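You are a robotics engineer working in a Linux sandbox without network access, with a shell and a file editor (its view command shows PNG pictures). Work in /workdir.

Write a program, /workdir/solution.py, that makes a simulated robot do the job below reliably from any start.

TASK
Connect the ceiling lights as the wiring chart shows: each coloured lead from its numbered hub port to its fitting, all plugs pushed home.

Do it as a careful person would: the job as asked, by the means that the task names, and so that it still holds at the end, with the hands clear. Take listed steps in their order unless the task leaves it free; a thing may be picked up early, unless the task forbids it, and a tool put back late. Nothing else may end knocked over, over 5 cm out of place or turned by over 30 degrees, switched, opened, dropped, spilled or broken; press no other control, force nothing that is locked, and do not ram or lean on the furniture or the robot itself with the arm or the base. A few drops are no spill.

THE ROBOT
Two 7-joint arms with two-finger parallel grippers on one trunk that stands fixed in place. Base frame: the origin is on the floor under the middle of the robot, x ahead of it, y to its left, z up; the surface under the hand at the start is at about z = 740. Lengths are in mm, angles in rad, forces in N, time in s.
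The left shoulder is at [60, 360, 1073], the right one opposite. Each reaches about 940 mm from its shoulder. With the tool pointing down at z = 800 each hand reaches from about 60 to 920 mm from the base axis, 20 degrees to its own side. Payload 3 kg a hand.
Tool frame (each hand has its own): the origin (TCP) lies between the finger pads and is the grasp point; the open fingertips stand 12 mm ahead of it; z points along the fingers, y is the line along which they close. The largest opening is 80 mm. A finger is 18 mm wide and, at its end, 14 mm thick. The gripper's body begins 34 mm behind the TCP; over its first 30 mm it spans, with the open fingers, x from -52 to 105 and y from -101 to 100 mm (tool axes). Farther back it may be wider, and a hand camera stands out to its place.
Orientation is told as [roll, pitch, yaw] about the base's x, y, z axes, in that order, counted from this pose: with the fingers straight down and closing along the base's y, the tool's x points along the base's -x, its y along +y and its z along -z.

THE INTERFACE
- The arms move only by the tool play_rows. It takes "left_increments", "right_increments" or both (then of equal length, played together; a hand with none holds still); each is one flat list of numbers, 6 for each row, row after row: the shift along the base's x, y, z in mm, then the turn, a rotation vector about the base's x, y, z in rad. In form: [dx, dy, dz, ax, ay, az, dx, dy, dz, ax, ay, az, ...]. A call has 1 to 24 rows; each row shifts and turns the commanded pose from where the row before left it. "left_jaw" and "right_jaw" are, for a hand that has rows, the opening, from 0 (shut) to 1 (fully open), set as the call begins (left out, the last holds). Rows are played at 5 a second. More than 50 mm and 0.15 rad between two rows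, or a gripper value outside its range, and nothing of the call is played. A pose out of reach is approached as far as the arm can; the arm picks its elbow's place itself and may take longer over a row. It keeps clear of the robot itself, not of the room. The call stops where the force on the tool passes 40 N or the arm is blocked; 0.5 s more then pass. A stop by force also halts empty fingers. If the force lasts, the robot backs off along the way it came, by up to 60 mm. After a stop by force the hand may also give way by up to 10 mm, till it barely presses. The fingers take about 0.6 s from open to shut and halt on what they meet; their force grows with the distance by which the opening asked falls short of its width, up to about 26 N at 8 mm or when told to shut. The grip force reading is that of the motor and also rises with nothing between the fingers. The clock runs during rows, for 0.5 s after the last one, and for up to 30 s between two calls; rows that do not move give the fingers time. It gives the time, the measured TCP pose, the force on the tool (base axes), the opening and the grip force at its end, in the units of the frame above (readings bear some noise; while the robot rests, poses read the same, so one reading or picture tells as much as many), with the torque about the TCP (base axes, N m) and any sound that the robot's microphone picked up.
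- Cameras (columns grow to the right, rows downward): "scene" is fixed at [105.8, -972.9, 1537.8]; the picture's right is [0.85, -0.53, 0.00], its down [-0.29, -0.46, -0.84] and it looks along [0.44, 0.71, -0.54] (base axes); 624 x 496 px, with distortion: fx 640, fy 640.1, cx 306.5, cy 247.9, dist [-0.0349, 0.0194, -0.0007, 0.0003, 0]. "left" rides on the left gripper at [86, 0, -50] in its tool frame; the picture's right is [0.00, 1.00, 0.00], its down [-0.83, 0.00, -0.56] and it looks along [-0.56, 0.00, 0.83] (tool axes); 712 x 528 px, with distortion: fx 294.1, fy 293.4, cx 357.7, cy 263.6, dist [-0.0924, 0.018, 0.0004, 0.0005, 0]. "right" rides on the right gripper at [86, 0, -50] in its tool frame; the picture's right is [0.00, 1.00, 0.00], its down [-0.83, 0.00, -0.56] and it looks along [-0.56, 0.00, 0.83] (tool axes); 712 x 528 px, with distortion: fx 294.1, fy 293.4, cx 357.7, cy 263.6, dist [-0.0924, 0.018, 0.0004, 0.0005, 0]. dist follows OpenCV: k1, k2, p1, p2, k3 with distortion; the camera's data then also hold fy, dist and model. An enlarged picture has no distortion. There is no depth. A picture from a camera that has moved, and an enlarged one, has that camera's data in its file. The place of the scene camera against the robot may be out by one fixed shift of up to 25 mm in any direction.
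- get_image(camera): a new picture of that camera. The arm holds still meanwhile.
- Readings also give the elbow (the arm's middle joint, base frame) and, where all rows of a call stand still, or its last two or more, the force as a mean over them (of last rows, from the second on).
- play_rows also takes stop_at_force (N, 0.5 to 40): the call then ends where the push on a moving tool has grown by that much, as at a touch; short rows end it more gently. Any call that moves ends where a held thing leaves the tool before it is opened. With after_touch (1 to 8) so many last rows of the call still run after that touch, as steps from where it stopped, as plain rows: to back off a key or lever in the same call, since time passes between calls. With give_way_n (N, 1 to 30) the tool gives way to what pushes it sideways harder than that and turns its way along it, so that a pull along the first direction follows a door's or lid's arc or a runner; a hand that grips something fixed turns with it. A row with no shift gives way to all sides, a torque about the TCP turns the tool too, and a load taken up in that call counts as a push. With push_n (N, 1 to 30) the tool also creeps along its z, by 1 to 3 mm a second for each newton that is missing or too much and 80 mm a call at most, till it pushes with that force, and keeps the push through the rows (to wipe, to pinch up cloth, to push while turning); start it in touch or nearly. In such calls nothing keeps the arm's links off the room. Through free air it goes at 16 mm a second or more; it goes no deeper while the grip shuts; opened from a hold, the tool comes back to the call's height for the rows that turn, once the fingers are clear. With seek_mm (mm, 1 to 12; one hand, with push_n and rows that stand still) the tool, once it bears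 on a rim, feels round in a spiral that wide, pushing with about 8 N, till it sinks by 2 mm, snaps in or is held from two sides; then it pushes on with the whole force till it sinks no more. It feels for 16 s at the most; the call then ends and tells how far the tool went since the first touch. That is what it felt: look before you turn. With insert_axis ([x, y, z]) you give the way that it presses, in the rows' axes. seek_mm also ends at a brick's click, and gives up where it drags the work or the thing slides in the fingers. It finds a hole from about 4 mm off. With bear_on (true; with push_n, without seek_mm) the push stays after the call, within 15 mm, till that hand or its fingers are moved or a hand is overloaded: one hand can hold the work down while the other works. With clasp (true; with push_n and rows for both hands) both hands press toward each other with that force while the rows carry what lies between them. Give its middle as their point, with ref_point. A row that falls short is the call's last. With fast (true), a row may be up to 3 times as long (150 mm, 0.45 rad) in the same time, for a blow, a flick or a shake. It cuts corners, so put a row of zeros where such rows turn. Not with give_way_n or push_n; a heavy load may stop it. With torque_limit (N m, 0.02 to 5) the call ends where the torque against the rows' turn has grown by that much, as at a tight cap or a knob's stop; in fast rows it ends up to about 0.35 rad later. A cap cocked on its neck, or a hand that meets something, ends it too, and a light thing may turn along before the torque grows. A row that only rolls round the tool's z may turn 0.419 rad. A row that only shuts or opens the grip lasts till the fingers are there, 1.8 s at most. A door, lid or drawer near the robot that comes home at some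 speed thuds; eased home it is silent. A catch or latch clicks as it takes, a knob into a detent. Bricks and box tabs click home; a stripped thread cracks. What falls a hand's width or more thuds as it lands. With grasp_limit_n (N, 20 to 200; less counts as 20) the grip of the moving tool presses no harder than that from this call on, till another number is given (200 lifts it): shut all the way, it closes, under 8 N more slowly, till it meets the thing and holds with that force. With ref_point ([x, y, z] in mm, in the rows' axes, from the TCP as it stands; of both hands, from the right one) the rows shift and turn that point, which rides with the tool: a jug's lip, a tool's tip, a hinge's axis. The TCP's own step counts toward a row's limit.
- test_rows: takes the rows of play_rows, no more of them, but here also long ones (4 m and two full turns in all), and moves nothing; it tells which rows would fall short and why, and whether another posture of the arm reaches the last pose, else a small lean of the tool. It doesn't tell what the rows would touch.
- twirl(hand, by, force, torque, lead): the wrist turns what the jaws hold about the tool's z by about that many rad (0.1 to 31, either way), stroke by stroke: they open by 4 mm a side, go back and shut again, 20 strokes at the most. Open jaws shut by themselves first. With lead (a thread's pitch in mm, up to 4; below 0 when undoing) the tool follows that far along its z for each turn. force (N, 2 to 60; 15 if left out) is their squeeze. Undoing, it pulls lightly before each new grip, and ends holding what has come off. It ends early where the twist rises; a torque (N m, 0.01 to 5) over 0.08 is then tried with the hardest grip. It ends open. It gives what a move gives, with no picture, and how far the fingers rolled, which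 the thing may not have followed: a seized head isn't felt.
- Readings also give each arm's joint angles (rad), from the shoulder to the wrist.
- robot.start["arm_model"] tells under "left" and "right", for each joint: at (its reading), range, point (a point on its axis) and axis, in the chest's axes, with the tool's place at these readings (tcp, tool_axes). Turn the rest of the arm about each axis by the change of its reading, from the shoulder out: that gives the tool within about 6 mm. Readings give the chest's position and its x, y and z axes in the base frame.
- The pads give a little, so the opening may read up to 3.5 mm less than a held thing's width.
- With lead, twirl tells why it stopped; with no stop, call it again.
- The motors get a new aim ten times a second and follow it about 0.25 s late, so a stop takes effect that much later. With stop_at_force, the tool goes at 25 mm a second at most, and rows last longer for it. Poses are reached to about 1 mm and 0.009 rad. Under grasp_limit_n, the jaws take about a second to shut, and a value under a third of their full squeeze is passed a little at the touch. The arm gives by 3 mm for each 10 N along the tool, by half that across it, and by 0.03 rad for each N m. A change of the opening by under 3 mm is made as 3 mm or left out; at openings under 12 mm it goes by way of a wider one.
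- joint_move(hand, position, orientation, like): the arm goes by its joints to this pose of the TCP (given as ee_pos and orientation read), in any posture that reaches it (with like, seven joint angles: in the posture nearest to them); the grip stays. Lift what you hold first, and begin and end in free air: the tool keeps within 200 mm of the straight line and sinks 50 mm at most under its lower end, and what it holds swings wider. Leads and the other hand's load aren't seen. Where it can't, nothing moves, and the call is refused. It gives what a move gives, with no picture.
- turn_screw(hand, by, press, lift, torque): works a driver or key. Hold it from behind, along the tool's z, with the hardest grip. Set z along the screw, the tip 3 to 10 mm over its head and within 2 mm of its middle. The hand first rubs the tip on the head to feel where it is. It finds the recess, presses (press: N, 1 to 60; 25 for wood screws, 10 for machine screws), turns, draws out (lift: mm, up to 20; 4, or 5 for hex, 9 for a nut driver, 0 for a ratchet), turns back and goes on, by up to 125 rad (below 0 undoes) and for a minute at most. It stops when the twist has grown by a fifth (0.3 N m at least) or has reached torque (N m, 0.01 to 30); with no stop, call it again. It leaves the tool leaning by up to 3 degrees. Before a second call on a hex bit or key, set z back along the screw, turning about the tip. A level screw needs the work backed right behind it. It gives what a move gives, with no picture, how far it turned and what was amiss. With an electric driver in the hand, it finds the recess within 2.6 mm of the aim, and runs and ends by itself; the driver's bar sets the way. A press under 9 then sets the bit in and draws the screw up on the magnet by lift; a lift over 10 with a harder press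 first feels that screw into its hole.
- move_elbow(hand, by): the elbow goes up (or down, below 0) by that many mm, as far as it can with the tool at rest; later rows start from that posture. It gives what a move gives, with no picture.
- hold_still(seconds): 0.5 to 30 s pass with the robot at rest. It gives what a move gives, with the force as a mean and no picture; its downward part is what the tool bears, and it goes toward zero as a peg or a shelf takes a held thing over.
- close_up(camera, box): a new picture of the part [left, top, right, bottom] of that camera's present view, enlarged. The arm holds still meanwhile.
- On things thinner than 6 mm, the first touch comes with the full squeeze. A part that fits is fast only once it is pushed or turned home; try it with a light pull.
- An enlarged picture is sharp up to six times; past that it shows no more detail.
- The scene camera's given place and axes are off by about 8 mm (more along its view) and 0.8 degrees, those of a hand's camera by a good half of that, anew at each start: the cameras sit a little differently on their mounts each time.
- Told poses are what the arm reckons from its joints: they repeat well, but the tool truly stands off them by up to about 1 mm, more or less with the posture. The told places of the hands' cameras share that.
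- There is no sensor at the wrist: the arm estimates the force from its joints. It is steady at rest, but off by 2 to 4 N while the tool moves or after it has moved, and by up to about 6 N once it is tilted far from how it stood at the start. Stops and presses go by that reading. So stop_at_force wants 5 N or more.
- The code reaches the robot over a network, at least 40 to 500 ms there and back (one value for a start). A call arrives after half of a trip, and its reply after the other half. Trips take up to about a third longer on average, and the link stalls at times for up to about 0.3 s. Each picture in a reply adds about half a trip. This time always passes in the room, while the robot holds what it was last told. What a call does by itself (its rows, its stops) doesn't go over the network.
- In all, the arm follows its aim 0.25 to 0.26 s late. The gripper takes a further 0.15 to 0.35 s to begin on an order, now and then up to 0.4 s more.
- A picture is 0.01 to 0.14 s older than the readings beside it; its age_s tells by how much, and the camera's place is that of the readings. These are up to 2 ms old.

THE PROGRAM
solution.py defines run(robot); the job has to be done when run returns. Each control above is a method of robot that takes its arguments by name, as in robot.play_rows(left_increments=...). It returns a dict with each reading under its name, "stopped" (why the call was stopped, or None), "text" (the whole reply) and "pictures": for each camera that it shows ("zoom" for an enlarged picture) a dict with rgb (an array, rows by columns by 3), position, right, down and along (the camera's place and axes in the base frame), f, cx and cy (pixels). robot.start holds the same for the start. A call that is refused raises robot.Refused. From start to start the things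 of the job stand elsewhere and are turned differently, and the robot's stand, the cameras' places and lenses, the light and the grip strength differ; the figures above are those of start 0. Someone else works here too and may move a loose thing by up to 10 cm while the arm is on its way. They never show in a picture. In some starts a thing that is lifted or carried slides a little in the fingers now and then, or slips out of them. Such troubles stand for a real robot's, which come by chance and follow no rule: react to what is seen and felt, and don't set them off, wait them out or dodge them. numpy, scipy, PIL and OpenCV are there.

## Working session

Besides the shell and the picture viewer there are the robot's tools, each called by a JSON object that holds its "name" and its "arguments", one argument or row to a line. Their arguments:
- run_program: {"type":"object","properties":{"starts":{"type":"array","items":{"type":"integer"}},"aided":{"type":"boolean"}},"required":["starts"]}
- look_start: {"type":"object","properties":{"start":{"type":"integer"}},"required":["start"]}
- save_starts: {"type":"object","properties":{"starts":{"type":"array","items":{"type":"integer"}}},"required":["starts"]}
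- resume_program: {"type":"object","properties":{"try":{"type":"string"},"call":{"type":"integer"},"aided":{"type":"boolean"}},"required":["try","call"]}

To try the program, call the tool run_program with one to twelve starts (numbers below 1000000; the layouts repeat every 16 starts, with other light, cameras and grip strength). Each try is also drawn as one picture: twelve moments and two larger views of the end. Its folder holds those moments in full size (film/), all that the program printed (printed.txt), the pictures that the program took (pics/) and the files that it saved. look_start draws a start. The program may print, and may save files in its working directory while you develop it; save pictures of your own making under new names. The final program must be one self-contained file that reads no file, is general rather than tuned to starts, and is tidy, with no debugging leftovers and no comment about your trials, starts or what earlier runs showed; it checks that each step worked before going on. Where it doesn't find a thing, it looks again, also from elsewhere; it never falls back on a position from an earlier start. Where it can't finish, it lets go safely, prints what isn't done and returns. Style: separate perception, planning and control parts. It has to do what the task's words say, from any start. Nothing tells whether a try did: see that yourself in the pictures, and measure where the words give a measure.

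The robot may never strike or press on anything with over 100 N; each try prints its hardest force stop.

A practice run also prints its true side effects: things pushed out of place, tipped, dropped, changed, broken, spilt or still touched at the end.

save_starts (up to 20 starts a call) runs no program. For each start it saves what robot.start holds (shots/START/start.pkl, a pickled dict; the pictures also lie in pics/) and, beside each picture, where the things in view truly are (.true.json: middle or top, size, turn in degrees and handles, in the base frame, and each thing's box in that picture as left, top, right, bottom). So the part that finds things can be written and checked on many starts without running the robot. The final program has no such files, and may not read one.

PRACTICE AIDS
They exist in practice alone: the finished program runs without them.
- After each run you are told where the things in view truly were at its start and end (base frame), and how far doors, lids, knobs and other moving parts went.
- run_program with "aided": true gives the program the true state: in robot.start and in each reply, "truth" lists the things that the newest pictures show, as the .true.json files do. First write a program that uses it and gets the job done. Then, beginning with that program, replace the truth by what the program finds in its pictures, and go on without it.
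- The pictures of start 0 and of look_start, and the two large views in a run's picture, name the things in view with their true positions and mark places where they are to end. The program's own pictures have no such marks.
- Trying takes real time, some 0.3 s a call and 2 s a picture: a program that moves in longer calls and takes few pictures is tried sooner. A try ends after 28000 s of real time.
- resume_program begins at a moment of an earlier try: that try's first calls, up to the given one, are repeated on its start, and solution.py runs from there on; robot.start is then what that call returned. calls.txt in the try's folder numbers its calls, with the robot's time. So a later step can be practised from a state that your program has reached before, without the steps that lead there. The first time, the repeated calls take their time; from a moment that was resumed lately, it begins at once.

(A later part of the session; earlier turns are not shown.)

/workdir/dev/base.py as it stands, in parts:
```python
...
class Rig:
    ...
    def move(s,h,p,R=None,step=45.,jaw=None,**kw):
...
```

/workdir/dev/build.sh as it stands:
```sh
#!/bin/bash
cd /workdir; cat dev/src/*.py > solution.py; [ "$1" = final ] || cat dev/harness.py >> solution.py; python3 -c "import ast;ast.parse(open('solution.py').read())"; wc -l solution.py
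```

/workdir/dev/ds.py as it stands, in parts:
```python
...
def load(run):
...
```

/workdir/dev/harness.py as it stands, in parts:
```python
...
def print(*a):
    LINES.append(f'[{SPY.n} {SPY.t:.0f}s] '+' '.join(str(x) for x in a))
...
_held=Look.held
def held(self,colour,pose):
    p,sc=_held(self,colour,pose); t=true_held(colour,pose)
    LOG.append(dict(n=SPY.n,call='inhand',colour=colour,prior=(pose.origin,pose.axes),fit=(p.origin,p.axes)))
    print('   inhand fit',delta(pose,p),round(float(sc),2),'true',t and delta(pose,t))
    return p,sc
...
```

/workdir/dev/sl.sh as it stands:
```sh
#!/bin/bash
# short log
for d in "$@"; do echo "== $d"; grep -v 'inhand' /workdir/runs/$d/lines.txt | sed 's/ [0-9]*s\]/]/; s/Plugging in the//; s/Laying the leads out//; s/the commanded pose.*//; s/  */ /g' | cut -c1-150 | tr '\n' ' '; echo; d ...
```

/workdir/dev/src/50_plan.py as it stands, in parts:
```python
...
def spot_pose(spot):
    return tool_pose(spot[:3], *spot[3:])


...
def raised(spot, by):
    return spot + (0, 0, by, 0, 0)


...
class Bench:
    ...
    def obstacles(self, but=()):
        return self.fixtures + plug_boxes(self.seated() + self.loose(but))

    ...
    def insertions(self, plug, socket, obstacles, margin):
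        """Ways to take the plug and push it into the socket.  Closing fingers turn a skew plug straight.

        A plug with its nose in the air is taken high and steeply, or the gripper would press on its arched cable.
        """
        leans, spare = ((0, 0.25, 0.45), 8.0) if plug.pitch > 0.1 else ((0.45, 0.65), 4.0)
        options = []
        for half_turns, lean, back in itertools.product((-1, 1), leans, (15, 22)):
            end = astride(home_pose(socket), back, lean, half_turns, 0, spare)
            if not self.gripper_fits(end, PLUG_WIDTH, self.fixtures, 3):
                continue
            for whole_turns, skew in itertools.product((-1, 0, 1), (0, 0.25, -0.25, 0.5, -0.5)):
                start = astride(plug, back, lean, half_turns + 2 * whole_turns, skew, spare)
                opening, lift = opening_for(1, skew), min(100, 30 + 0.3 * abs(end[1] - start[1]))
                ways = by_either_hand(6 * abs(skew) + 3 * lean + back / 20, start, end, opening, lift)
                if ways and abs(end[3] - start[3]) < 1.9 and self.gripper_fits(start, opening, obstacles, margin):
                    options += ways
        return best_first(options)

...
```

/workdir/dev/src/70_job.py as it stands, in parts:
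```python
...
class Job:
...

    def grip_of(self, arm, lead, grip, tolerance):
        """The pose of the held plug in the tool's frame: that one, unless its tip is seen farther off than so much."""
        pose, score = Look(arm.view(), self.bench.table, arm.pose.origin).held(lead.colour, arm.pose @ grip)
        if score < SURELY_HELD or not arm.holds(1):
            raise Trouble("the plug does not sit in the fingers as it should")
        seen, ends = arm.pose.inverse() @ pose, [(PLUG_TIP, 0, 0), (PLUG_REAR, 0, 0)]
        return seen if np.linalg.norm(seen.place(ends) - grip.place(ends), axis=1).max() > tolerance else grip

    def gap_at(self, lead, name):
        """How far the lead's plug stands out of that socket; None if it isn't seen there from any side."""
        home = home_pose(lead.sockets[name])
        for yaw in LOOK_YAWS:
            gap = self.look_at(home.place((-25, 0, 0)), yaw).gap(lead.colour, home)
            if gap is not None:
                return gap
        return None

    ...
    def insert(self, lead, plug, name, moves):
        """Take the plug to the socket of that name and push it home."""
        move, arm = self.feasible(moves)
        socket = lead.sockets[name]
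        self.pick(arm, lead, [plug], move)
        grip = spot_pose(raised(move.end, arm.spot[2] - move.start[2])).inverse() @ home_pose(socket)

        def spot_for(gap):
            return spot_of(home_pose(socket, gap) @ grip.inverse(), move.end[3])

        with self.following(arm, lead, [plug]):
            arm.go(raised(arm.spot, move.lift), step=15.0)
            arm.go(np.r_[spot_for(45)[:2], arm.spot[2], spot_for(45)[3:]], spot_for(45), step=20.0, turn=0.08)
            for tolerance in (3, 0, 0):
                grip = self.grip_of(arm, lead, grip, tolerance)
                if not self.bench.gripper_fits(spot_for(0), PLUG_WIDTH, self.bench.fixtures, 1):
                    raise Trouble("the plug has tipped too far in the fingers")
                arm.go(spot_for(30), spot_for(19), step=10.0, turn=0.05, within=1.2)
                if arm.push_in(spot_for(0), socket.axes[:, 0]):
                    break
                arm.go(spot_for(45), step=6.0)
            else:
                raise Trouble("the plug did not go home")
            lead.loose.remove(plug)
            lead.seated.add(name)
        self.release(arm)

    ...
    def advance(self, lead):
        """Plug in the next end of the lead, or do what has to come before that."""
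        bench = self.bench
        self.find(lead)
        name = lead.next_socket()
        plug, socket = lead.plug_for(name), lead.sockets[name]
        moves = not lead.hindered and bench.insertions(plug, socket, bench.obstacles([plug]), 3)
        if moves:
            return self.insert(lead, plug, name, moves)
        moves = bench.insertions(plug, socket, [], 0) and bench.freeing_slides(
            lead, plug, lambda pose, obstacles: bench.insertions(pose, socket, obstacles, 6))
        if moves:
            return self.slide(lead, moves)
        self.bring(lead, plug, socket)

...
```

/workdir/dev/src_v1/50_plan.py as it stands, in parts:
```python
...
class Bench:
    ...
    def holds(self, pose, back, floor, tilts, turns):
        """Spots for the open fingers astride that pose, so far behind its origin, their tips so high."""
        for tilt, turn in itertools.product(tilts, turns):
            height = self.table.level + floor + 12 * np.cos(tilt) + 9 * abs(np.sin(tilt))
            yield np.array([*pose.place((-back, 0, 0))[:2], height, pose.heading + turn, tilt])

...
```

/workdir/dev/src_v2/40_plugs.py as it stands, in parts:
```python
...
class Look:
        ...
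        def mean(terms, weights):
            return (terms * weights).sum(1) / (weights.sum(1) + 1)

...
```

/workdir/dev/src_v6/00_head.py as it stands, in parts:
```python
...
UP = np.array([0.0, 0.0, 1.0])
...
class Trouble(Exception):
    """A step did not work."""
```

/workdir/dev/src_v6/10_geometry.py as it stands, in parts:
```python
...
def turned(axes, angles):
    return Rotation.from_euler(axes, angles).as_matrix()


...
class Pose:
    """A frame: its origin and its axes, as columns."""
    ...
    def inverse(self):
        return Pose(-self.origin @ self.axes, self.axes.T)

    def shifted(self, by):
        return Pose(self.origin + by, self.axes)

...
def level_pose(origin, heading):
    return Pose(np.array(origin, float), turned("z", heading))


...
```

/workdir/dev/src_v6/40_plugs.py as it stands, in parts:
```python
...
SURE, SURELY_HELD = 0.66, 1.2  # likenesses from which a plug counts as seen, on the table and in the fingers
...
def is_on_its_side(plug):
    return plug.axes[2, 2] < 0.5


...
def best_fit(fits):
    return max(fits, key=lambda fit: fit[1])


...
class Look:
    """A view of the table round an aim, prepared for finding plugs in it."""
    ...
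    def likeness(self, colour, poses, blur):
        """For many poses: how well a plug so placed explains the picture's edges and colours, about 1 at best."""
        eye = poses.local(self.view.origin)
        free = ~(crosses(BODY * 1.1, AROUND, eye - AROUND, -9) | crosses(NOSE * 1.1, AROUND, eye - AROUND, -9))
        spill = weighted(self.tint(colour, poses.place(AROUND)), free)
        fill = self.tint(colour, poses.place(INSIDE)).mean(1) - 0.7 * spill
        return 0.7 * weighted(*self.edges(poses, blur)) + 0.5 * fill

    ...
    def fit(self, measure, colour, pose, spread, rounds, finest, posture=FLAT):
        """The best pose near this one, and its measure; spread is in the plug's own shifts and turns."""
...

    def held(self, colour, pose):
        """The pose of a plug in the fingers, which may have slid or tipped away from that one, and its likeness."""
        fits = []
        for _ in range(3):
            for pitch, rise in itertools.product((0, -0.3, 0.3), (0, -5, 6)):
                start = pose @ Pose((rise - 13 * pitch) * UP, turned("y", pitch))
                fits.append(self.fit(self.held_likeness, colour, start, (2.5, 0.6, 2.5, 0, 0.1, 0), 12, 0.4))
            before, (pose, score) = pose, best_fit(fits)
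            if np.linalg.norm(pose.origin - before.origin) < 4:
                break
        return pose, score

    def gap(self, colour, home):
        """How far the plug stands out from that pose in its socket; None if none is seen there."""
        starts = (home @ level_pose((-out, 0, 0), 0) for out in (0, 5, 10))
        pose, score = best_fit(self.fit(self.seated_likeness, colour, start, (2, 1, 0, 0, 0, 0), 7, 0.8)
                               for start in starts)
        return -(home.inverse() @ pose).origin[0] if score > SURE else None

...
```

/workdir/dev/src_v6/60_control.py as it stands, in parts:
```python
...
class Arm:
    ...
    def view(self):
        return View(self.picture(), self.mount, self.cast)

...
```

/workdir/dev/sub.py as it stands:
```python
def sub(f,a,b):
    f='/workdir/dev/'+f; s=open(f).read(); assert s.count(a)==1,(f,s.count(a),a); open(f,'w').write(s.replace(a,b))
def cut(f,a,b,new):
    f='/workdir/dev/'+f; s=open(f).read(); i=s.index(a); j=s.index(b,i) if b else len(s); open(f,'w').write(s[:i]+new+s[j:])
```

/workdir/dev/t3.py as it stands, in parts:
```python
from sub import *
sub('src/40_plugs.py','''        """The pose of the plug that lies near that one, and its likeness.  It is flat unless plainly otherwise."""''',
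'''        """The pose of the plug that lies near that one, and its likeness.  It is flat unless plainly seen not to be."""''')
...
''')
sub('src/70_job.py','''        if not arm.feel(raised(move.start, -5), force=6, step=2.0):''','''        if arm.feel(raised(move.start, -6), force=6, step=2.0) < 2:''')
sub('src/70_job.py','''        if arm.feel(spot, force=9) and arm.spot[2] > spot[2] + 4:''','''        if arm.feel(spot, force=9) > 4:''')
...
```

```bash
cd /workdir/dev; cat hd2.py | head -20; python - <<'E'
import pickle,numpy as np
R=pickle.load(open('/tmp/hd4.pkl','rb'))
print(len(R))
print('failed')
for r in R:
    if r['g'] and not r['ok']: print(r['id'],r['c'],int(r['first']),'fit' if r['usefit'] else 'prior',round(r['d'],2),'prior',r['prior'],'res',r['res'],'fit',r['fit'],r['g'])
print('score gains')
for r in sorted(R,key=lambda r:-r['d'])[:26]: print(r['id'],r['c'],int(r['first']),round(r['d'],3),'res',r['res'],'fit',r['fit'])
E
```

```text
from shots import *
D=pickle.load(open('/tmp/hd.pkl','rb'))
def errs(p,t):
    d=t.inverse()@p; return np.r_[d.place((PLUG_TIP,0,0))-(PLUG_TIP,0,0),np.degrees(d.pitch)]
if __name__=='__main__':
  for c in COLOURS:
    for far in (0,1):
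        E=[e for e in D if e['colour']==c and (((Pose(*e['true']).inverse().place(e['tool'][0]))[0]<-18.5)==far)]
        if not E: continue
        F=np.array([errs(Pose(*e['fit']),Pose(*e['true'])) for e in E])
        print(c,'far' if far else 'near',len(E),'fit mean',F.mean(0),'sd',F.std(0),'max',abs(F).max(0))
  E=[e for e in D if e['first']]
  P=np.array([errs(Pose(*e['prior']),Pose(*e['true'])) for e in E])
  print('prior',len(E),'median',np.median(P,0),'p80',np.percentile(abs(P),80,axis=0),'p90',np.percentile(abs(P),90,axis=0))
  for e,p in zip(E,P):
    if abs(p[2])>2.5 or abs(p[3])>4: print(e['run'],e['n'],e['colour'],'prior',p,'fit',errs(Pose(*e['fit']),Pose(*e['true'])))
194
failed
027_start33:12 red 1 prior 0.08 prior [-0.68463414 -0.48548343  1.38891887  1.17188088] res [0.82578427 0.28321441 1.41748503 1.17188088] fit [-0.57953243  0.3693431  -0.66063965 -1.85556647]  10.9 1 4.1  0 3.2 
028_start36:239 blue 1 fit -0.08 prior [-0.02796452 -0.13025838  0.154829    0.40111519] res [-0.51228992 -0.91566821  0.15284975  0.40111519] fit [ 0.07991311 -0.85439089  6.65497791  6.65574913]  10.6 1 4.0  0 3.5 
028_start39:219 blue 1 fit -0.09 prior [ 0.33826488  1.37866335 -0.07639882  0.22922791] res [-0.41686967  0.17899143 -0.0772927   0.22922791] fit [-0.01576382  0.26009056  4.91827634  5.9461406 ]  11.6 1 5.4  0 5.1 
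028_start39:283 red 1 fit 0.1 prior [-0.55417478 -0.26238179  1.11932321  4.343819  ] res [-0.2045838   1.78361118  1.14956791  4.343819  ] fit [-0.56953612  1.88968111  4.38411451  5.79222481]  12.3 1 5.9  0 5.6 
028_start41:203 blue 1 fit -0.04 prior [-0.02824173  0.79307133  1.26983527  1.00010013] res [ 0.33802265 -0.36826742  1.2720297   1.00010013] fit [ 0.28260968 -0.39324073  4.81187379  4.79243858]  11.9 1 5.0  0 4.7 
028_start41:229 blue 1 fit -0.04 prior [-0.00264087  0.17493801  0.86601095 -0.05725088] res [ 0.30764145 -0.40820239  0.86673585 -0.05725088] fit [ 0.52181095 -0.49220244  6.23172524  5.42310418]  11.9 1 5.5  0 5.3 
029_start45:218 red 1 fit -0.03 prior [ 0.84557406  0.32982496 -0.95303186 -0.28592778] res [ 0.88901169  2.60663041 -0.93897858 -0.28592778] fit [1.09063574 2.57011619 3.39237933 4.21874152]  10.8 1 3.3  0 2.8 
029_start65:241 blue 1 prior -0.11 prior [0.51940135 1.17492049 0.50957192 0.22922791] res [0.54944272 1.31019991 0.5099424  0.22922791] fit [ 0.270046    1.32368129 -1.39094965 -2.74324758]  9.7 1 2.4  0 2.0 
029_start65:375 black 1 fit -0.05 prior [ 1.93208005 -0.29273923 -0.12791932 -0.82773891] res [ 1.09164793  0.9190752  -0.11042884 -0.82773891] fit [1.29074193 0.72679506 5.19180225 6.04273429]  10.7 1 4.8  0 4.4 
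030_start55:307 white 1 prior 0.03 prior [ 0.65852626  0.30567819 -2.32409831 -1.88417163] res [ 0.89555897 -0.37352312 -2.3263863  -1.88417163] fit [ 1.29632139 -0.35637949 -3.24086319 -4.92795565]  11.4 0 11.2  1 1.5 
030_start55:333 white 1 fit 0.03 prior [-0.68167595 -0.46115947  0.62413404  0.1146364 ] res [ 0.71169616 -0.33976138  0.62716499  0.1146364 ] fit [ 0.58426362 -0.31595617 -2.6357869  -4.98040998]  10.7 0 10.5  1 -1.3 
030_start58:298 blue 1 prior 0.02 prior [-0.01517511  0.8135972   1.13855668  2.11439935] res [-0.96992949  0.51038286  1.10329572  2.11439935] fit [-1.13193526  0.60000326  0.12579568 -0.566405  ]  10.3 0 9.8  1 3.9 
030_start58:334 white 1 fit 0.04 prior [ 0.51794577 -0.39239459  1.01397811  0.1149951 ] res [ 0.48885163 -0.33216188  1.01424455  0.1149951 ] fit [-0.01289533 -0.31714497 -2.86889897 -4.23460432]  11.4 0 11.3  1 1.1 
030_start58:340 white 0 fit -0.0 prior [ 0.37723558  0.49097341 -2.82805138 -4.0524646 ] res [ 0.2130363   0.31232336 -2.81626334 -4.0524646 ] fit [ 0.20886492  0.32184734 -3.00676369 -4.76594112]  11.7 0 11.6  1 2.2 
030_start58:346 white 0 fit -0.0 prior [ 0.31008117 -0.68463783 -2.67977604 -4.30726433] res [ 0.09025361 -0.14878037 -2.66090901 -4.30726433] fit [ 0.06203187 -0.14399564 -2.78023304 -4.6158644 ]  11.9 0 11.8  1 3.1 
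040_start1:261 white 1 prior 0.02 prior [-2.78233933  0.88905486 -0.13972329  0.1720666 ] res [-0.25292555  0.13740586 -0.12932025  0.1720666 ] fit [-0.23016389  0.13899208 -1.17246204 -2.35742263]  10.7 sk 3.4 st 2.8 NOSNAP
040_start1:413 blue 1 fit -0.03 prior [-3.97322422  0.30824069 -0.21879849  0.17198818] res [-0.50353587  0.15275962 -0.20895285  0.17198818] fit [-0.85612071  0.0864406   4.5144743   6.03478973]  12.9 sk 11.5 st 11.1 NOSNAP
040_start1:420 blue 0 fit 0.25 prior [-0.76304698  0.8989507  11.15615363 13.19074044] res [-1.76022171  0.43781455 10.92022119 13.19074044] fit [-0.98309836  0.53564277  3.75828249  5.22697641]  12.8 sk 5.9 st 5.5 NOSNAP
040_start1:427 blue 0 fit -0.02 prior [-1.11225563 -0.06435367  1.61305434  3.30536601] res [-0.93222921  0.20396455  1.62345966  3.30536601] fit [-1.10149588  0.07393794  4.89923347  6.97408667]  12.8 sk 9.8 st 8.3 NOSNAP
040_start1:460 blue 1 fit 0.03 prior [-1.77824134  1.17790614  1.03033949  0.22985735] res [-1.24452378  0.56359302  1.02900753  0.22985735] fit [-1.76458642  0.31762364  5.46315138  7.00998852]  13.2 sk 7.3 st 5.9 NOSNAP
040_start1:467 blue 0 fit 0.01 prior [-0.30569542 -0.46492135  5.09355532  8.01928239] res [-1.66109617  0.12988544  4.90260046  8.01928239] fit [-1.14605518  0.16257866  4.37528012  7.19171865]  12.8 sk 6.9 st 4.7 NOSNAP
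040_start1:474 blue 0 fit 0.01 prior [-0.66820135  0.52707537  3.68010767  5.99453448] res [-1.61285718 -0.11438364  3.5847702   5.99453448] fit [-1.65844923 -0.10569285  3.68481881  4.99632977]  12.7 sk 4.9 st 3.6 NOSNAP
040_start10:411 blue 1 fit -0.09 prior [-1.74939991 -0.15332786  1.18225715  0.34405437] res [-0.20280421 -0.64086411  1.18954069  0.34405437] fit [ 0.77947062 -0.68253845  4.48588693  2.96855372]  11.2 sk 2.0 st 1.1 NOSNAP
040_start7:356 red 1 fit 0.04 prior [-5.73759605 -0.51822619 -0.10466142 -0.17187351] res [-0.57458965 -0.83351225 -0.12030683 -0.17187351] fit [-0.79050587 -0.83551399  5.02523197  7.1951238 ]  11.3 sk 5.2 st 4.3 NOSNAP
040_start7:363 red 0 fit 0.05 prior [ 0.0264241  -0.74531415  4.16551866  6.14711608] res [-0.70854207 -0.2321737   4.08545941  6.14711608] fit [-0.82986697 -0.22350152  3.29622218  3.87363067]  11.6 sk 3.4 st 3.1 NOSNAP
score gains
028_start39:338 black 1 0.335 res [ -0.53097117   0.52687298  -3.95534179 -15.99786364] fit [-1.06434799  0.27170517 -3.17871622 -2.80882048]
040_start1:420 blue 0 0.252 res [-1.76022171  0.43781455 10.92022119 13.19074044] fit [-0.98309836  0.53564277  3.75828249  5.22697641]
028_start39:226 blue 0 0.209 res [1.30119191 0.54516094 4.83284423 5.15924056] fit [ 0.00441279  0.59037322  0.40623113 -0.08666578]
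029_start45:225 red 0 0.186 res [2.13723002 2.90184234 3.46702911 4.0354885 ] fit [ 1.10355529  2.82142178 -0.64958176 -0.69633771]
029_start65:346 white 1 0.172 res [ 0.03315554 -0.11853901  2.23842123 -1.05710439] fit [-0.64871363  0.08519397 -0.52254181 -1.18904245]
030_start55:218 red 1 0.162 res [0.9514568  0.68543105 0.24957332 3.71249051] fit [ 0.75776368  0.78343519 -0.32426135 -0.89283232]
028_start36:246 blue 0 0.145 res [ 0.64226844 -0.89650102  5.52565994  6.29586433] fit [ 8.87283344e-04 -9.36045008e-01  5.15740920e-01 -6.82449363e-02]
028_start41:210 blue 0 0.144 res [0.65525517 0.1895071  4.55212487 5.23963054] fit [-0.00432146  0.20285903  0.92129184 -0.34271571]
028_start41:236 blue 0 0.134 res [ 0.80379826 -1.13629851  6.58496893  6.1515193 ] fit [ 0.32095987 -1.06850919  1.76856018 -0.50396628]
028_start37:310 black 1 0.107 res [ 0.61596201 -0.48850524  0.2464096  -0.05701514] fit [-0.3908521  -0.44393513 -2.34876705 -1.84650535]
040_start1:345 red 1 0.107 res [-2.9545668  -1.05416295 -3.63360452 -5.82810503] fit [ 0.46575026 -1.28462228  0.34590847 -1.28989444]
028_start39:319 black 1 0.104 res [-1.3822395   0.57460453 -3.0611744  -4.88540803] fit [-1.2320755   0.66694029 -2.75815935 -2.23478052]
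028_start39:283 red 1 0.103 res [-0.2045838   1.78361118  1.14956791  4.343819  ] fit [-0.56953612  1.88968111  4.38411451  5.79222481]
030_start63:277 black 1 0.1 res [0.76358954 0.73456102 0.79489028 0.11469244] fit [-0.04759964  0.66385352 -1.17012658 -1.69851635]
029_start46:362 black 1 0.089 res [-0.50568667 -0.71467843 -1.31864104 -3.77063415] fit [-0.2803565  -0.81015655 -0.33784485 -0.99898738]
029_start43:312 black 1 0.088 res [1.32542464e+00 3.14284731e-01 1.27439181e+00 4.48813109e-05] fit [ 0.56319678  0.32053213 -0.59063271 -1.11811084]
029_start65:277 red 1 0.082 res [-1.21678566 -0.29864277 -2.7863951  -4.88521546] fit [-0.61093454 -0.29761959 -0.16530128 -0.87704992]
027_start33:20 red 0 0.081 res [-0.07919337 -0.74348218  0.54827225  0.82808913] fit [-0.4019132  -0.79678307  0.01658302 -1.40907146]
027_start33:12 red 1 0.077 res [0.82578427 0.28321441 1.41748503 1.17188088] fit [-0.57953243  0.3693431  -0.66063965 -1.85556647]
029_start46:312 white 1 0.071 res [-0.2460596   0.97670179 -3.09520588 -5.171786  ] fit [-0.22821557  1.01183257 -1.22083123 -1.18598984]
040_start1:297 black 1 0.066 res [-1.13420842 -0.53242884  1.33035811  0.40197622] fit [-1.96284198 -0.44800517 -1.91009402 -2.01463417]
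030_start63:176 blue 1 0.064 res [0.67267239 0.91243876 1.51024868 2.34377589] fit [0.39082348 0.88251207 4.1196673  4.12143499]
029_start65:296 red 1 0.062 res [2.19393037 0.04657254 1.51452375 1.17168639] fit [ 0.68596716  0.06762061 -0.62872404 -1.18236828]
028_start39:290 red 0 0.062 res [0.22561598 1.3113617  2.86648372 4.18794353] fit [ 0.12366255  1.58728648 -0.06558569 -0.76301594]
028_start34:205 blue 1 0.061 res [-0.70415696  0.12549899  0.85781151  0.71354815] fit [-0.51268784  0.19987824  1.80294329 -0.46645915]
030_start58:430 black 1 0.058 res [-2.01194493  0.14635571 -3.30714313 -4.17188226] fit [-1.48844309  0.07562025 -1.31168659 -1.83378767]
```

```bash
cd /workdir/dev; python - <<'E'
import pickle,numpy as np
np.set_printoptions(precision=2,suppress=True)
R=pickle.load(open('/tmp/hd4.pkl','rb'))
for k in ('prior','res','fit'):
    F=np.array([r[k] for r in R if r['first']]); print(k,F.mean(0),F.std(0),np.percentile(abs(F),[90,98],axis=0).tolist())
E
```

```text
prior [-0.03  0.11  0.31 -0.24] [1.36 0.67 1.08 1.71] [[1.7754069580255303, 1.1480160703440994, 1.6528986255022144, 1.1718614350127528], [3.473052568006068, 1.6620119128875261, 3.0983203194993596, 4.885327145922056]]
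res [ 0.08  0.29  0.31 -0.24] [0.77 0.92 1.08 1.71] [[1.2417499655989, 1.4420178317009393, 1.662590702034086, 1.1718614350127528], [1.8867398045947237, 2.55588715813737, 3.080912656257839, 4.885327145922056]]
fit [-0.12  0.29 -0.4  -1.15] [0.73 0.92 1.93 2.34] [[1.2338869461181907, 1.419388567210068, 3.2041233804315103, 4.528001498222455], [1.53496017879808, 2.5652907267264022, 5.121842732741403, 6.03939757468738]]
```

```bash
cd /workdir; grep -h ' insert ' runs/02[89]_*/lines.txt runs/03[06]_*/lines.txt runs/04*/lines.txt | sed 's/.*, \(-\?[0-9.]*\)\] \[.*/\1/' | sort | uniq -c; dev/sl.sh 040_start1 040_start7
```

```text
      1 -0.2
      1 -0.3
     97 -0.4
      4 -0.6
      1 [166 367s] insert blue the presence sensor [640.32, -123.39, 759.23, 3.12, -0.45]
      1 [174 389s] insert red the exit sign [636.93, 120.76, 759.36, -3.11, -0.45]
      1 [175 404s] insert blue the presence sensor [636.53, -96.79, 759.03, 3.16, -0.45]
      1 [179 384s] insert red the exit sign [636.08, 98.55, 758.56, -3.19, -0.45]
      1 [179 405s] insert red the exit sign [636.5, 71.89, 758.78, -3.11, -0.45]
      1 [181 424s] insert blue the presence sensor [639.35, -119.9, 759.48, 3.12, -0.45]
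      1 [182 417s] insert red the exit sign [638.18, 118.64, 758.71, -3.11, -0.45]
      1 [184 430s] insert red the exit sign [640.82, 69.48, 760.19, -3.1, -0.45]
      1 [185 462s] insert red the exit sign [640.63, 99.27, 759.05, -3.16, -0.45]
      1 [186 409s] insert blue the presence sensor [638.07, -174.99, 759.76, 3.13, -0.45]
      1 [186 410s] insert blue port 3 [643.17, -81.93, 759.23, 3.66, -0.45]
      1 [188 460s] insert red the exit sign [638.82, 20.98, 757.97, -3.11, -0.45]
      1 [189 412s] insert red the exit sign [638.57, 70.96, 759.45, -3.1, -0.45]
      1 [189 490s] insert blue the presence sensor [640.25, -118.87, 758.98, 3.12, -0.45]
      1 [193 433s] insert red port 2 [645.95, 79.84, 759.36, -3.67, -0.45]
      1 [193 452s] insert blue the presence sensor [644.12, -121.1, 759.13, 3.14, -0.45]
      1 [195 455s] insert blue port 3 [656.64, -56.12, 759.03, 3.95, -0.45]
      1 [198 448s] insert red port 2 [655.68, 25.89, 758.78, 2.46, -0.45]
      1 [201 463s] insert red port 2 [657.97, 71.96, 758.71, -3.89, -0.45]
      1 [201 472s] insert blue port 3 [655.37, -73.0, 759.48, 3.88, -0.45]
      1 [203 476s] insert red port 2 [660.68, 23.86, 760.19, 2.43, -0.45]
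      1 [203 481s] insert red the exit sign [641.73, 99.36, 759.49, -3.13, -0.45]
      1 [204 511s] insert red port 2 [655.61, 57.84, 759.05, -3.95, -0.45]
      1 [206 453s] insert blue port 3 [644.5, -132.53, 759.76, 3.67, -0.45]
      1 [207 509s] insert red port 2 [658.16, -25.31, 757.97, 2.45, -0.45]
      1 [208 455s] insert red port 2 [609.75, 124.28, 758.56, -3.56, -0.45]
      1 [209 444s] insert red the exit sign [638.52, 122.15, 759.45, -3.1, -0.45]
      1 [209 457s] insert red port 2 [657.67, 24.4, 759.45, 2.45, -0.45]
      1 [209 541s] insert blue port 3 [656.64, -72.67, 758.98, 3.87, -0.45]
      1 [211 476s] insert blue the presence sensor [640.56, -123.31, 759.16, 3.13, -0.45]
      1 [216 477s] insert red the exit sign [637.61, 95.47, 759.23, -3.17, -0.45]
      1 [219 511s] insert blue port 3 [639.91, -89.76, 759.13, 3.63, -0.45]
      1 [222 525s] insert red port 2 [634.94, 45.69, 763.5, -4.13, -0.35]
      1 [223 502s] insert blue the presence sensor [644.34, -119.35, 759.36, 3.13, -0.45]
      1 [224 526s] insert red the exit sign [635.31, 121.1, 759.03, -3.11, -0.45]
      1 [229 486s] insert red port 2 [658.98, 77.55, 759.45, -3.9, -0.45]
      1 [229 520s] insert blue the presence sensor [639.34, -170.55, 758.78, 3.12, -0.45]
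      1 [231 519s] insert blue port 3 [633.85, -100.7, 759.16, 3.63, -0.45]
      1 [231 534s] insert blue the presence sensor [638.43, -121.65, 758.71, 3.11, -0.45]
      1 [232 542s] insert blue the presence sensor [638.98, -171.52, 760.19, 3.12, -0.45]
      1 [232 546s] insert red the exit sign [636.74, 119.59, 759.48, -3.1, -0.45]
      1 [233 583s] insert blue the presence sensor [645.03, -121.35, 759.05, 3.14, -0.45]
      1 [236 519s] insert red port 2 [638.46, 75.95, 759.23, -3.84, -0.45]
      1 [238 520s] insert blue the presence sensor [639.67, -120.58, 758.56, 3.12, -0.45]
      1 [242 542s] insert blue port 3 [661.39, -75.14, 759.36, 3.88, -0.45]
      1 [244 536s] insert red the exit sign [636.87, 46.31, 759.76, -3.17, -0.45]
      1 [244 570s] insert red port 2 [656.43, 75.71, 759.03, -3.88, -0.45]
      1 [244 599s] insert blue the presence sensor [639.7, -220.06, 757.97, 3.12, -0.45]
      1 [245 636s] insert red the exit sign [637.26, 99.79, 758.98, -3.16, -0.45]
      1 [246 536s] insert blue the presence sensor [642.28, -147.74, 759.45, 3.18, -0.45]
      1 [251 591s] insert red port 2 [657.17, 72.14, 759.48, -3.82, -0.45]
      1 [252 581s] insert blue port 3 [656.78, -75.68, 758.71, 3.83, -0.45]
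      1 [252 587s] insert blue port 3 [656.23, -128.28, 760.19, 3.91, -0.45]
      1 [253 596s] insert blue the presence sensor [639.08, -96.7, 759.49, 3.18, -0.45]
      1 [253 630s] insert blue port 3 [655.7, -73.25, 759.05, 3.89, -0.45]
      1 [255 580s] insert blue port 3 [653.35, -126.96, 758.78, 3.86, -0.45]
      1 [255 602s] insert red the exit sign [639.81, 97.51, 759.13, -3.18, -0.45]
      1 [258 548s] insert blue the presence sensor [631.55, -96.47, 759.45, 3.2, -0.45]
      1 [258 562s] insert blue port 3 [655.36, -73.23, 758.56, 3.87, -0.45]
      1 [263 582s] insert red port 2 [654.77, 5.8, 759.76, 2.3, -0.45]
      1 [263 644s] insert blue port 3 [658.22, -174.84, 757.97, 3.82, -0.45]
      1 [264 574s] insert blue port 3 [653.68, -106.09, 759.45, 3.92, -0.45]
      1 [266 583s] insert black port 4 [638.74, -154.47, 759.23, 3.17, -0.45]
      1 [267 604s] insert red the exit sign [642.06, 98.28, 759.16, -3.15, -0.45]
      1 [271 601s] insert white port 1 [637.68, 156.62, 759.36, -3.19, -0.45]
      1 [273 629s] insert white port 1 [639.18, 154.65, 759.03, -3.2, -0.45]
      1 [273 642s] insert blue port 3 [622.67, -100.39, 759.49, 3.71, -0.45]
      1 [273 707s] insert red port 2 [612.85, 125.23, 758.98, -3.54, -0.45]
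      1 [275 645s] insert red port 2 [637.54, 62.75, 759.13, -3.82, -0.45]
      1 [280 655s] insert black port 4 [637.38, -154.06, 759.48, 3.2, -0.45]
      1 [281 639s] insert black port 4 [637.3, -155.04, 758.71, 3.21, -0.45]
      1 [281 648s] insert black port 4 [643.39, -201.7, 760.19, 3.14, -0.45]
      1 [282 698s] insert white port 1 [638.29, 154.9, 759.05, -3.2, -0.45]
      1 [284 640s] insert white port 1 [640.28, 105.05, 758.78, -3.22, -0.45]
      1 [286 650s] insert red port 2 [633.93, 42.38, 763.17, 2.12, -0.35]
      1 [287 622s] insert black the black downlight [655.68, -223.72, 759.23, 2.76, -0.45]
      1 [288 610s] insert blue port 3 [601.1, -116.23, 759.45, 3.62, -0.45]
      1 [291 639s] insert white the white downlight [668.84, 238.6, 759.36, -2.8, -0.45]
      1 [292 667s] insert white the white downlight [656.99, 235.96, 759.03, -2.77, -0.45]
      1 [292 708s] insert black port 4 [637.04, -253.92, 757.97, 3.18, -0.45]
      1 [294 646s] insert white port 1 [637.33, 103.49, 759.76, -3.21, -0.45]
      1 [295 638s] insert white port 1 [638.56, 105.78, 759.45, -3.21, -0.45]
      1 [297 640s] insert white port 1 [636.31, 175.65, 758.56, -3.01, -0.45]
      1 [300 679s] insert black the black downlight [653.6, -218.58, 758.71, 2.87, -0.45]
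      1 [300 696s] insert black the black downlight [658.99, -235.41, 759.48, 2.76, -0.45]
      1 [301 689s] insert black the black downlight [700.29, -258.77, 760.19, 2.54, -0.45]
      1 [302 740s] insert white the white downlight [657.92, 237.18, 759.05, -2.78, -0.45]
      1 [304 679s] insert white the white downlight [683.69, 179.88, 758.78, -2.68, -0.45]
      1 [305 703s] insert white port 1 [641.65, 154.92, 759.13, -3.19, -0.45]
      1 [305 716s] insert white port 1 [641.19, 150.79, 759.49, -3.1, -0.45]
      1 [309 791s] insert black port 4 [639.87, -152.66, 758.98, 3.18, -0.45]
      1 [312 751s] insert black the black downlight [656.26, -320.34, 757.97, 2.85, -0.45]
      1 [314 682s] insert white the white downlight [658.48, 186.41, 759.45, -2.77, -0.45]
      1 [314 688s] insert white the white downlight [655.74, 184.39, 759.76, -2.8, -0.45]
      1 [316 712s] insert white port 1 [641.53, 149.55, 759.16, -3.1, -0.45]
      1 [317 680s] insert white port 1 [644.08, 149.79, 759.23, -3.18, -0.45]
      1 [321 693s] insert black port 4 [643.33, -154.03, 759.36, 3.19, -0.45]
      1 [323 694s] insert white the white downlight [658.12, 234.83, 758.56, -2.51, -0.45]
      1 [323 730s] insert black port 4 [633.52, -148.58, 759.03, 3.21, -0.45]
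      1 [324 686s] insert white port 1 [640.47, 155.85, 759.45, -3.25, -0.45]
      1 [324 741s] insert white the white downlight [729.72, 226.66, 759.13, -2.77, -0.45]
      1 [325 755s] insert white the white downlight [705.42, 196.57, 759.49, -2.63, -0.45]
      1 [328 836s] insert black the black downlight [659.05, -231.93, 758.98, 2.81, -0.45]
      1 [330 738s] insert white port 1 [639.13, 151.35, 758.71, -3.22, -0.45]
      1 [330 757s] insert white port 1 [637.24, 154.77, 759.48, -3.22, -0.45]
      1 [331 752s] insert white port 1 [642.35, 103.29, 760.19, -3.22, -0.45]
      1 [333 807s] insert black port 4 [640.18, -152.72, 759.05, 3.19, -0.45]
      1 [334 732s] insert black port 4 [637.13, -203.67, 758.78, 3.18, -0.45]
      1 [336 751s] insert white the white downlight [703.5, 199.31, 759.16, -2.37, -0.45]
      1 [337 719s] insert white the white downlight [716.83, 201.62, 759.23, -2.55, -0.45]
      1 [341 730s] insert black the black downlight [662.74, -233.13, 759.36, 2.8, -0.45]
      1 [341 816s] insert white port 1 [638.19, 56.9, 757.97, 3.04, -0.45]
      1 [343 744s] insert black port 4 [637.46, -206.23, 759.76, 3.16, -0.45]
      1 [343 769s] insert black the black downlight [648.36, -214.88, 759.03, 2.98, -0.45]
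      1 [344 736s] insert black port 4 [642.29, -204.05, 759.45, 3.18, -0.45]
      1 [349 779s] insert white the white downlight [671.8, 228.19, 758.71, -2.78, -0.45]
      1 [349 798s] insert white the white downlight [655.17, 235.08, 759.48, -2.83, -0.45]
      1 [350 796s] insert white the white downlight [660.07, 183.02, 760.19, -2.88, -0.45]
      1 [352 849s] insert black the black downlight [661.93, -231.43, 759.05, 2.8, -0.45]
      1 [353 796s] insert black port 4 [638.27, -152.86, 759.13, 3.17, -0.45]
      1 [354 770s] insert black the black downlight [660.57, -284.29, 758.78, 2.78, -0.45]
      1 [354 814s] insert black port 4 [637.03, -154.62, 759.49, 3.15, -0.45]
      1 [359 769s] insert black port 4 [639.36, -153.58, 758.56, 3.17, -0.45]
      1 [361 771s] insert white port 1 [680.15, 78.23, 759.45, -3.12, -0.45]
      1 [361 870s] insert white the white downlight [656.52, 133.04, 757.97, -2.87, -0.45]
      1 [363 780s] insert black the black downlight [660.0, -287.11, 759.76, 2.69, -0.45]
      1 [364 774s] insert black the black downlight [659.65, -284.32, 759.45, 2.75, -0.45]
      1 [365 805s] insert black port 4 [636.81, -155.12, 759.16, 3.13, -0.45]
      1 [366 923s] insert white port 1 [637.69, 173.7, 758.98, -3.03, -0.45]
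      1 [372 793s] insert black port 4 [648.73, -154.57, 758.56, 3.15, -0.45]
      1 [374 836s] insert black port 4 [640.43, -145.5, 759.13, 3.19, -0.45]
      1 [374 853s] insert black the black downlight [713.97, -252.79, 759.49, 2.85, -0.45]
      1 [381 816s] insert white the white downlight [671.75, 231.44, 759.45, -2.61, -0.45]
      1 [386 967s] insert white the white downlight [659.17, 237.16, 758.98, -2.54, -0.45]
      1 [391 829s] insert black the black downlight [660.74, -233.96, 758.56, 2.75, -0.45]
      1 [392 870s] insert black the black downlight [658.14, -230.39, 759.13, 2.66, -0.45]
      1 [405 1011s] insert white the white downlight [649.04, 252.89, 758.98, -2.36, -0.45]
      1 [413 908s] insert black the black downlight [740.18, -235.6, 759.16, 3.02, -0.45]
      1 [420 889s] insert black port 4 [647.27, -161.53, 759.45, 3.08, -0.45]
      1 [441 934s] insert black the black downlight [729.46, -213.27, 759.45, 2.77, -0.45]
== 040_start1
[35] slide black [678.1, -2.3, 770.4, 0.0, 0.0] [-37. 0.] [45] slide black [736.8, -2.7, 770.4, 0.0, 0.0] [-62. -1.] [55] carry black x2 [658.8, -2.1, 756.4, -1.7, 0.0] [-14. -25.] [73] slide white [702.8, -136.1, 770.4, 0.0, 0.0] [-23. -14.] [82] carry white x2 [661.7, -160.4, 758.3, -4.1, -0.2] [-15. 353.] [102] carry black x2 [647.1, -26.6, 756.4, 0.0, 0.0] [ -2. -165.] [120] slide blue [727.2, 298.5, 772.6, 0.0, 0.3] [ 1. 26.] [132] slide red [727.4, -310.6, 772.6, 0.0, 0.3] [ -6. -13.] [141] slide red [743.3, -370.7, 773.4, -1.6, -0.6] [-13. 12.] [150] carry red x2 [719.3, -340.5, 759.3, 3.4, -0.5] [-70. 259.] [169] carry blue x2 [722.2, 351.4, 759.3, -3.1, -0.5] [ -73. -268.] [187] !! red [ 654. -105. 749.] 0.82 ([5.3, -6.9, -6.6], -16, 107) [187] carry blue x2 [647.0, 82.6, 756.4, -0.0, 0.0] [ -2. -439.] [204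] !! red [649. -96. 755.] 0.83 ([0.2, 2.3, -1.5], -1, 107) [204] carry red x2 [643.6, -81.1, 759.0, -3.1, -0.0] [ 1. 439.] [223] !! red [655. 349. 749.] 0.77 ([4.4, 4.3, -5.6], 7, 105) [223] slide white [649.6, 170.6, 770.4, 0.0, 0.0] [ 2. -26.] [232] !! red [656. 349. 749.] 0.78 ([4.7, 4.4, -5.6], 7, 105) [232] insert white port 1 [642.7, 153.5, 759.2, -3.2, -0.4] [103. -75.] [245] gap 12.0 sk -1.4 snap [251] !! red [655. 349. 749.] 0.78 ([4.3, 3.8, -5.6], 6, 105) [251] insert white the white downlight [709.1, 198.0, 759.2, -2.7, -0.4] [ 36. -16.] [265] gap 10.7 sk 3.4 st 2.8 NOSNAP [271] gap 12.0 sk -0.9 snap [278] slide black [644.6, -169.9, 770.4, 0.0, 0.0] [ 0. 26.] [287] insert black port 4 [637.9, -150.6, 759.2, 3.2, -0.4] [108. 73.] [300] gap 14.1 sk 0.8 snap [306] insert black the black downlight [661.1, -221.6, 759.2, 2.6, -0.4] [84. 41.] [319] gap 12.2 sk -0.2 snap [326] !! red [652. 344. 755.] 0.82 ([0.8, -0.7, -0.5], -2, 105) [326] slide red [646.1, 337.6, 770.4, 0.0, 0.0] [ 3. -26.] [335] !! red [651. 318. 755.] 0.85 ([1.1, -0.5, -1.5], 0, 107) [335] insert red port 2 [634.5, 314.4, 762.3, -3.0, -0.2] [ 111. -288.] [348] gap 4.0 st -2.1 snap [355] insert red the exit sign [632.5, 313.1, 759.2, -2.0, -0.4] [113. -17.] [367] gap 7.0 st -1.1 snap [375] slide blue [649.7, -335.6, 770.4, -1.6, 0.0] [ 0. 38.] [384] insert blue port 3 [644.0, -305.0, 759.2, 3.2, -0.4] [102. 279.] [397] gap 8.5 st -0.7 snap [404] insert blue the presence sensor [684.9, -291.2, 759.2, 2.1, -0.4] [54. -4.] [417] gap 12.9 sk 11.5 st 11.1 NOSNAP [424] gap 12.8 sk 5.9 st 5.5 NOSNAP [431] gap 12.8 sk 9.8 st 8.3 NOSNAP [433] blue lead: the plug did not go home [442] slide blue [693.3, -293.5, 770.4, 0.0, 0.0] [-13. -5.] [451] insert blue the presence sensor [677.4, -282.6, 759.4, 1.9, -0.6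] [ 61. -13.] [464] gap 13.2 sk 7.3 st 5.9 NOSNAP [471] gap 12.8 sk 6.9 st 4.7 NOSNAP [478] gap 12.7 sk 4.9 st 3.6 NOSNAP [480] blue lead: the plug did not go home [488] UNWIND [491] insert blue the presence sensor [693.5, -285.4, 759.2, 2.5, -0.4] [ 52. -10.] [504] gap 11.8 sk -0.0 snap [510] check the presence sensor -0.9 [512] check the black downlight -0.9 [514] check port 4 -1.3 [516] check port 3 -0.7 [518] check port 2 -0.1 [521] check port 1 -1.2 [523] check the white downlight -0.7 [525] check the exit sign -1.8 [529] All leads are connected. [529] ALL HOME 
== 040_start7
[35] slide black [702.7, 17.0, 770.4, 0.0, 0.0] [-25. 9.] [45] carry black x2 [656.9, 31.4, 756.4, -1.9, 0.0] [-12. -4.] [61] slide white [602.7, -147.9, 770.4, 0.0, 0.0] [26. -3.] [72] carry white x2 [651.2, -154.2, 756.4, -1.7, -0.0] [ -7. 347.] [90] carry black x2 [647.3, 28.8, 756.4, 0.0, 0.0] [ -2. -221.] [108] slide blue [634.4, 407.8, 770.4, 0.0, 0.0] [ 8. 26.] [120] slide red [722.8, -313.9, 772.5, 0.0, 0.3] [ 2. 27.] [129] carry red x2 [718.1, -265.9, 759.3, 3.0, -0.5] [-69. 184.] [147] carry red x2 [646.7, -79.4, 756.4, -3.2, -0.0] [ -2. 437.] [166] carry blue x2 [647.5, 454.7, 756.4, -0.3, -0.0] [ -3. -372.] [184] carry blue x2 [644.6, 84.7, 756.4, 0.0, 0.0] [ 1. -442.] [202] slide white [643.5, 174.1, 770.4, 0.0, 0.0] [ -0. -26.] [211] insert white port 1 [636.0, 157.2, 759.1, -3.2, -0.4] [109. -79.] [224] gap 6.4 st -1.3 snap [231] insert white the white downlight [659.0, 225.2, 759.1, -2.6, -0.4] [ 86. -43.] [244] gap 6.1 st -1.8 snap [252] slide black [646.9, -171.7, 770.4, 0.0, 0.0] [-0. 26.] [261] insert black port 4 [638.9, -154.2, 759.1, 3.2, -0.4] [107. 77.] [274] gap 6.4 st -1.0 snap [281] insert black the black downlight [663.6, -221.3, 759.1, 2.6, -0.4] [82. 40.] [294] gap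 10.3 sk -0.9 snap [301] slide red [651.0, 339.3, 770.4, 0.0, 0.0] [ 0. -26.] [310] slide red [642.2, 371.3, 770.4, 0.0, 0.0] [ 1. 14.] [319] insert red port 2 [644.4, 321.8, 759.1, -3.1, -0.4] [ 101. -296.] [332] gap 9.6 sk -1.0 snap [338] slide red [709.8, 323.1, 770.4, 0.0, 0.0] [-49. -12.] [347] insert red the exit sign [667.7, 298.7, 759.4, -1.7, -0.6] [77. -1.] [360] gap 11.3 sk 5.2 st 4.3 NOSNAP [367] gap 11.6 sk 3.4 st 3.1 NOSNAP [373] gap 10.8 sk -1.0 snap [377] REACH row 4 (row 4 joint 5, 6 at its end (1 is at the shoulder); short by 10.0 mm and 0.087 rad) [377] blue lead: the left arm cannot get there [379] REACH row 6 (row 6 joint 5, 6 at its end (1 is at the shoulder); short by 17.0 mm and 0.017 rad) [379] UNWIND [383] slide blue [644.8, -335.1, 770.4, 0.0, 0.0] [ 1. 26.] [392] insert blue port 3 [638.4, -318.0, 759.1, 3.2, -0.4] [107. 292.] [405] gap 9.2 sk -1.8 snap [410] insert blue the presence sensor [636.0, -292.5, 759.1, 2.1, -0.4] [110. -4.] [422] gap 10.9 sk -0.8 snap [428] check the presence sensor -1.8 [430] check the black downlight -1.9 [432] check port 4 -3.0 [434] check port 3 -2.1 [436] check port 2 -2.0 [439] check port 1 -0.2 [441] check the white downlight -0.2 [443] check the exit sign -1.2 [447] All leads are connected. [447] ALL HOME 
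```

```bash
cd /workdir; grep -h '!!' runs/02[4-9]_*/lines.txt runs/03[06]_*/lines.txt runs/04*/lines.txt | grep -E ', (8[7-9]|9[0-3])\)' | wc -l;  grep '!!' runs/02[4-9]_*/lines.txt runs/03[06]_*/lines.txt runs/04*/lines.txt | grep -E ', (8[7-9]|9[0-3])\)' | sed 's/runs.//; s/.lines.txt//' | head -20
```

```text
7
024_start33:[54 566s]    !! red [699.  24. 754.] 0.75 ([-0.4, 0.9, 0.2], -49, 90)
028_start38:[119 253s]    !! white [788. 293. 762.] 0.66 ([136.2, 137.0, 12.6], 170, 90)
028_start38:[123 265s]    !! white [787. 293. 759.] 0.71 ([135.2, 137.0, 9.6], 166, 90)
028_start38:[127 277s]    !! white [789. 292. 762.] 0.71 ([137.0, 136.4, 12.6], 167, 90)
028_start41:[82 179s]    !! red [ 718. -302.  754.] 0.82 ([-8.0, 5.8, 5.5], -8, 90)
029_start44:[162 350s]    !! white [645. 163. 755.] 0.67 ([-7.0, 6.7, 5.8], 11, 90)
029_start45:[44 99s]    !! black [701.  37. 753.] 0.84 ([-4.4, -8.6, 4.3], -11, 90)
```

```bash
cd /workdir/dev; cp -r src src_v7; cat > /tmp/e.py <<'E'
from sub import *
cut('src/40_plugs.py','    def held(self, colour, pose):','    def gap(self','''    def tipped(self, colour, pose):
        """The best pose of a plug in the fingers, if it is free to slide and tip from that one, and its likeness."""
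        fits = []
        for _ in range(3):
            for pitch, rise in itertools.product((0, -0.3, 0.3), (0, -5, 6)):
                start = pose @ Pose((rise - 13 * pitch) * UP, turned("y", pitch))
                fits.append(self.fit(self.held_likeness, colour, start, (2.5, 0.6, 2.5, 0, 0.1, 0), 12, 0.4))
            before, (pose, score) = pose, best_fit(fits)
            if np.linalg.norm(pose.origin - before.origin) < 4:
                break
        return pose, score

    def held(self, colour, pose, doubt):
        """The pose of a plug that was taken in that one, and its likeness.

        A view along the plug tells little about its pitch: it counts as tipped only if that is likelier by the doubt.
        """
        starts = (pose @ level_pose((ahead, 0, 0), 0) for ahead in (0, 6))
        slid = best_fit(self.fit(self.held_likeness, colour, start, (2.5, 0.6, 0, 0, 0, 0), 8, 0.4) for start in starts)
        tipped = self.tipped(colour, pose)
        seen, score = tipped if tipped[1] - doubt > slid[1] else slid
        sideways = pose.axes[:, 1]
        return seen.shifted(-sideways * ((seen.origin - pose.origin) @ sideways)), score

''')
cut('src/70_job.py','    def grip_of(','    def gap_at(','''    def grip_of(self, arm, lead, taken, doubt):
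        """The pose of the held plug in the tool's frame, where it was taken in that one."""
        pose, score = Look(arm.view(), self.bench.table, arm.pose.origin).held(lead.colour, arm.pose @ taken, doubt)
        if score < SURELY_HELD or not arm.holds(1):
            raise Trouble("the plug does not sit in the fingers as it should")
        return arm.pose.inverse() @ pose

''')
sub('src/70_job.py','        grip = spot_pose(raised(move.end','        grip = taken = spot_pose(raised(move.end')
sub('src/70_job.py','''            for tolerance in (3, 0, 0):
                grip = self.grip_of(arm, lead, grip, tolerance)''','''            for doubt in (0.12, 0.05, 0.0):
                grip = self.grip_of(arm, lead, taken, doubt)''')
sub('src/70_job.py','''        moves = not lead.hindered and bench.insertions(plug, socket, bench.obstacles([plug]), 3)''','''        lead.hindered |= is_on_its_side(plug)  # a sideways slide tips it back
        moves = not lead.hindered and bench.insertions(plug, socket, bench.obstacles([plug]), 3)''')
sub('src/50_plan.py','else ((0.45, 0.65), 4.0)','else ((0.45,), 4.0)')
sub('harness.py','''def held(self,colour,pose):
    p,sc=_held(self,colour,pose);''','''def held(self,colour,pose,doubt):
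    p,sc=_held(self,colour,pose,doubt);''')
E
python /tmp/e.py 2>&1 || PYTHONPATH=. python /tmp/e.py; ./build.sh; awk 'length>120' src/*.py; grep -n "is_on_its_side" src/*.py
```

```text
Traceback (most recent call last):
  File "/tmp/e.py", line 1, in <module>
    from sub import *
ModuleNotFoundError: No module named 'sub'
1660 solution.py
src/40_plugs.py:16:def is_on_its_side(plug):
src/70_job.py:328:        lead.hindered |= is_on_its_side(plug)  # a sideways slide tips it back
```

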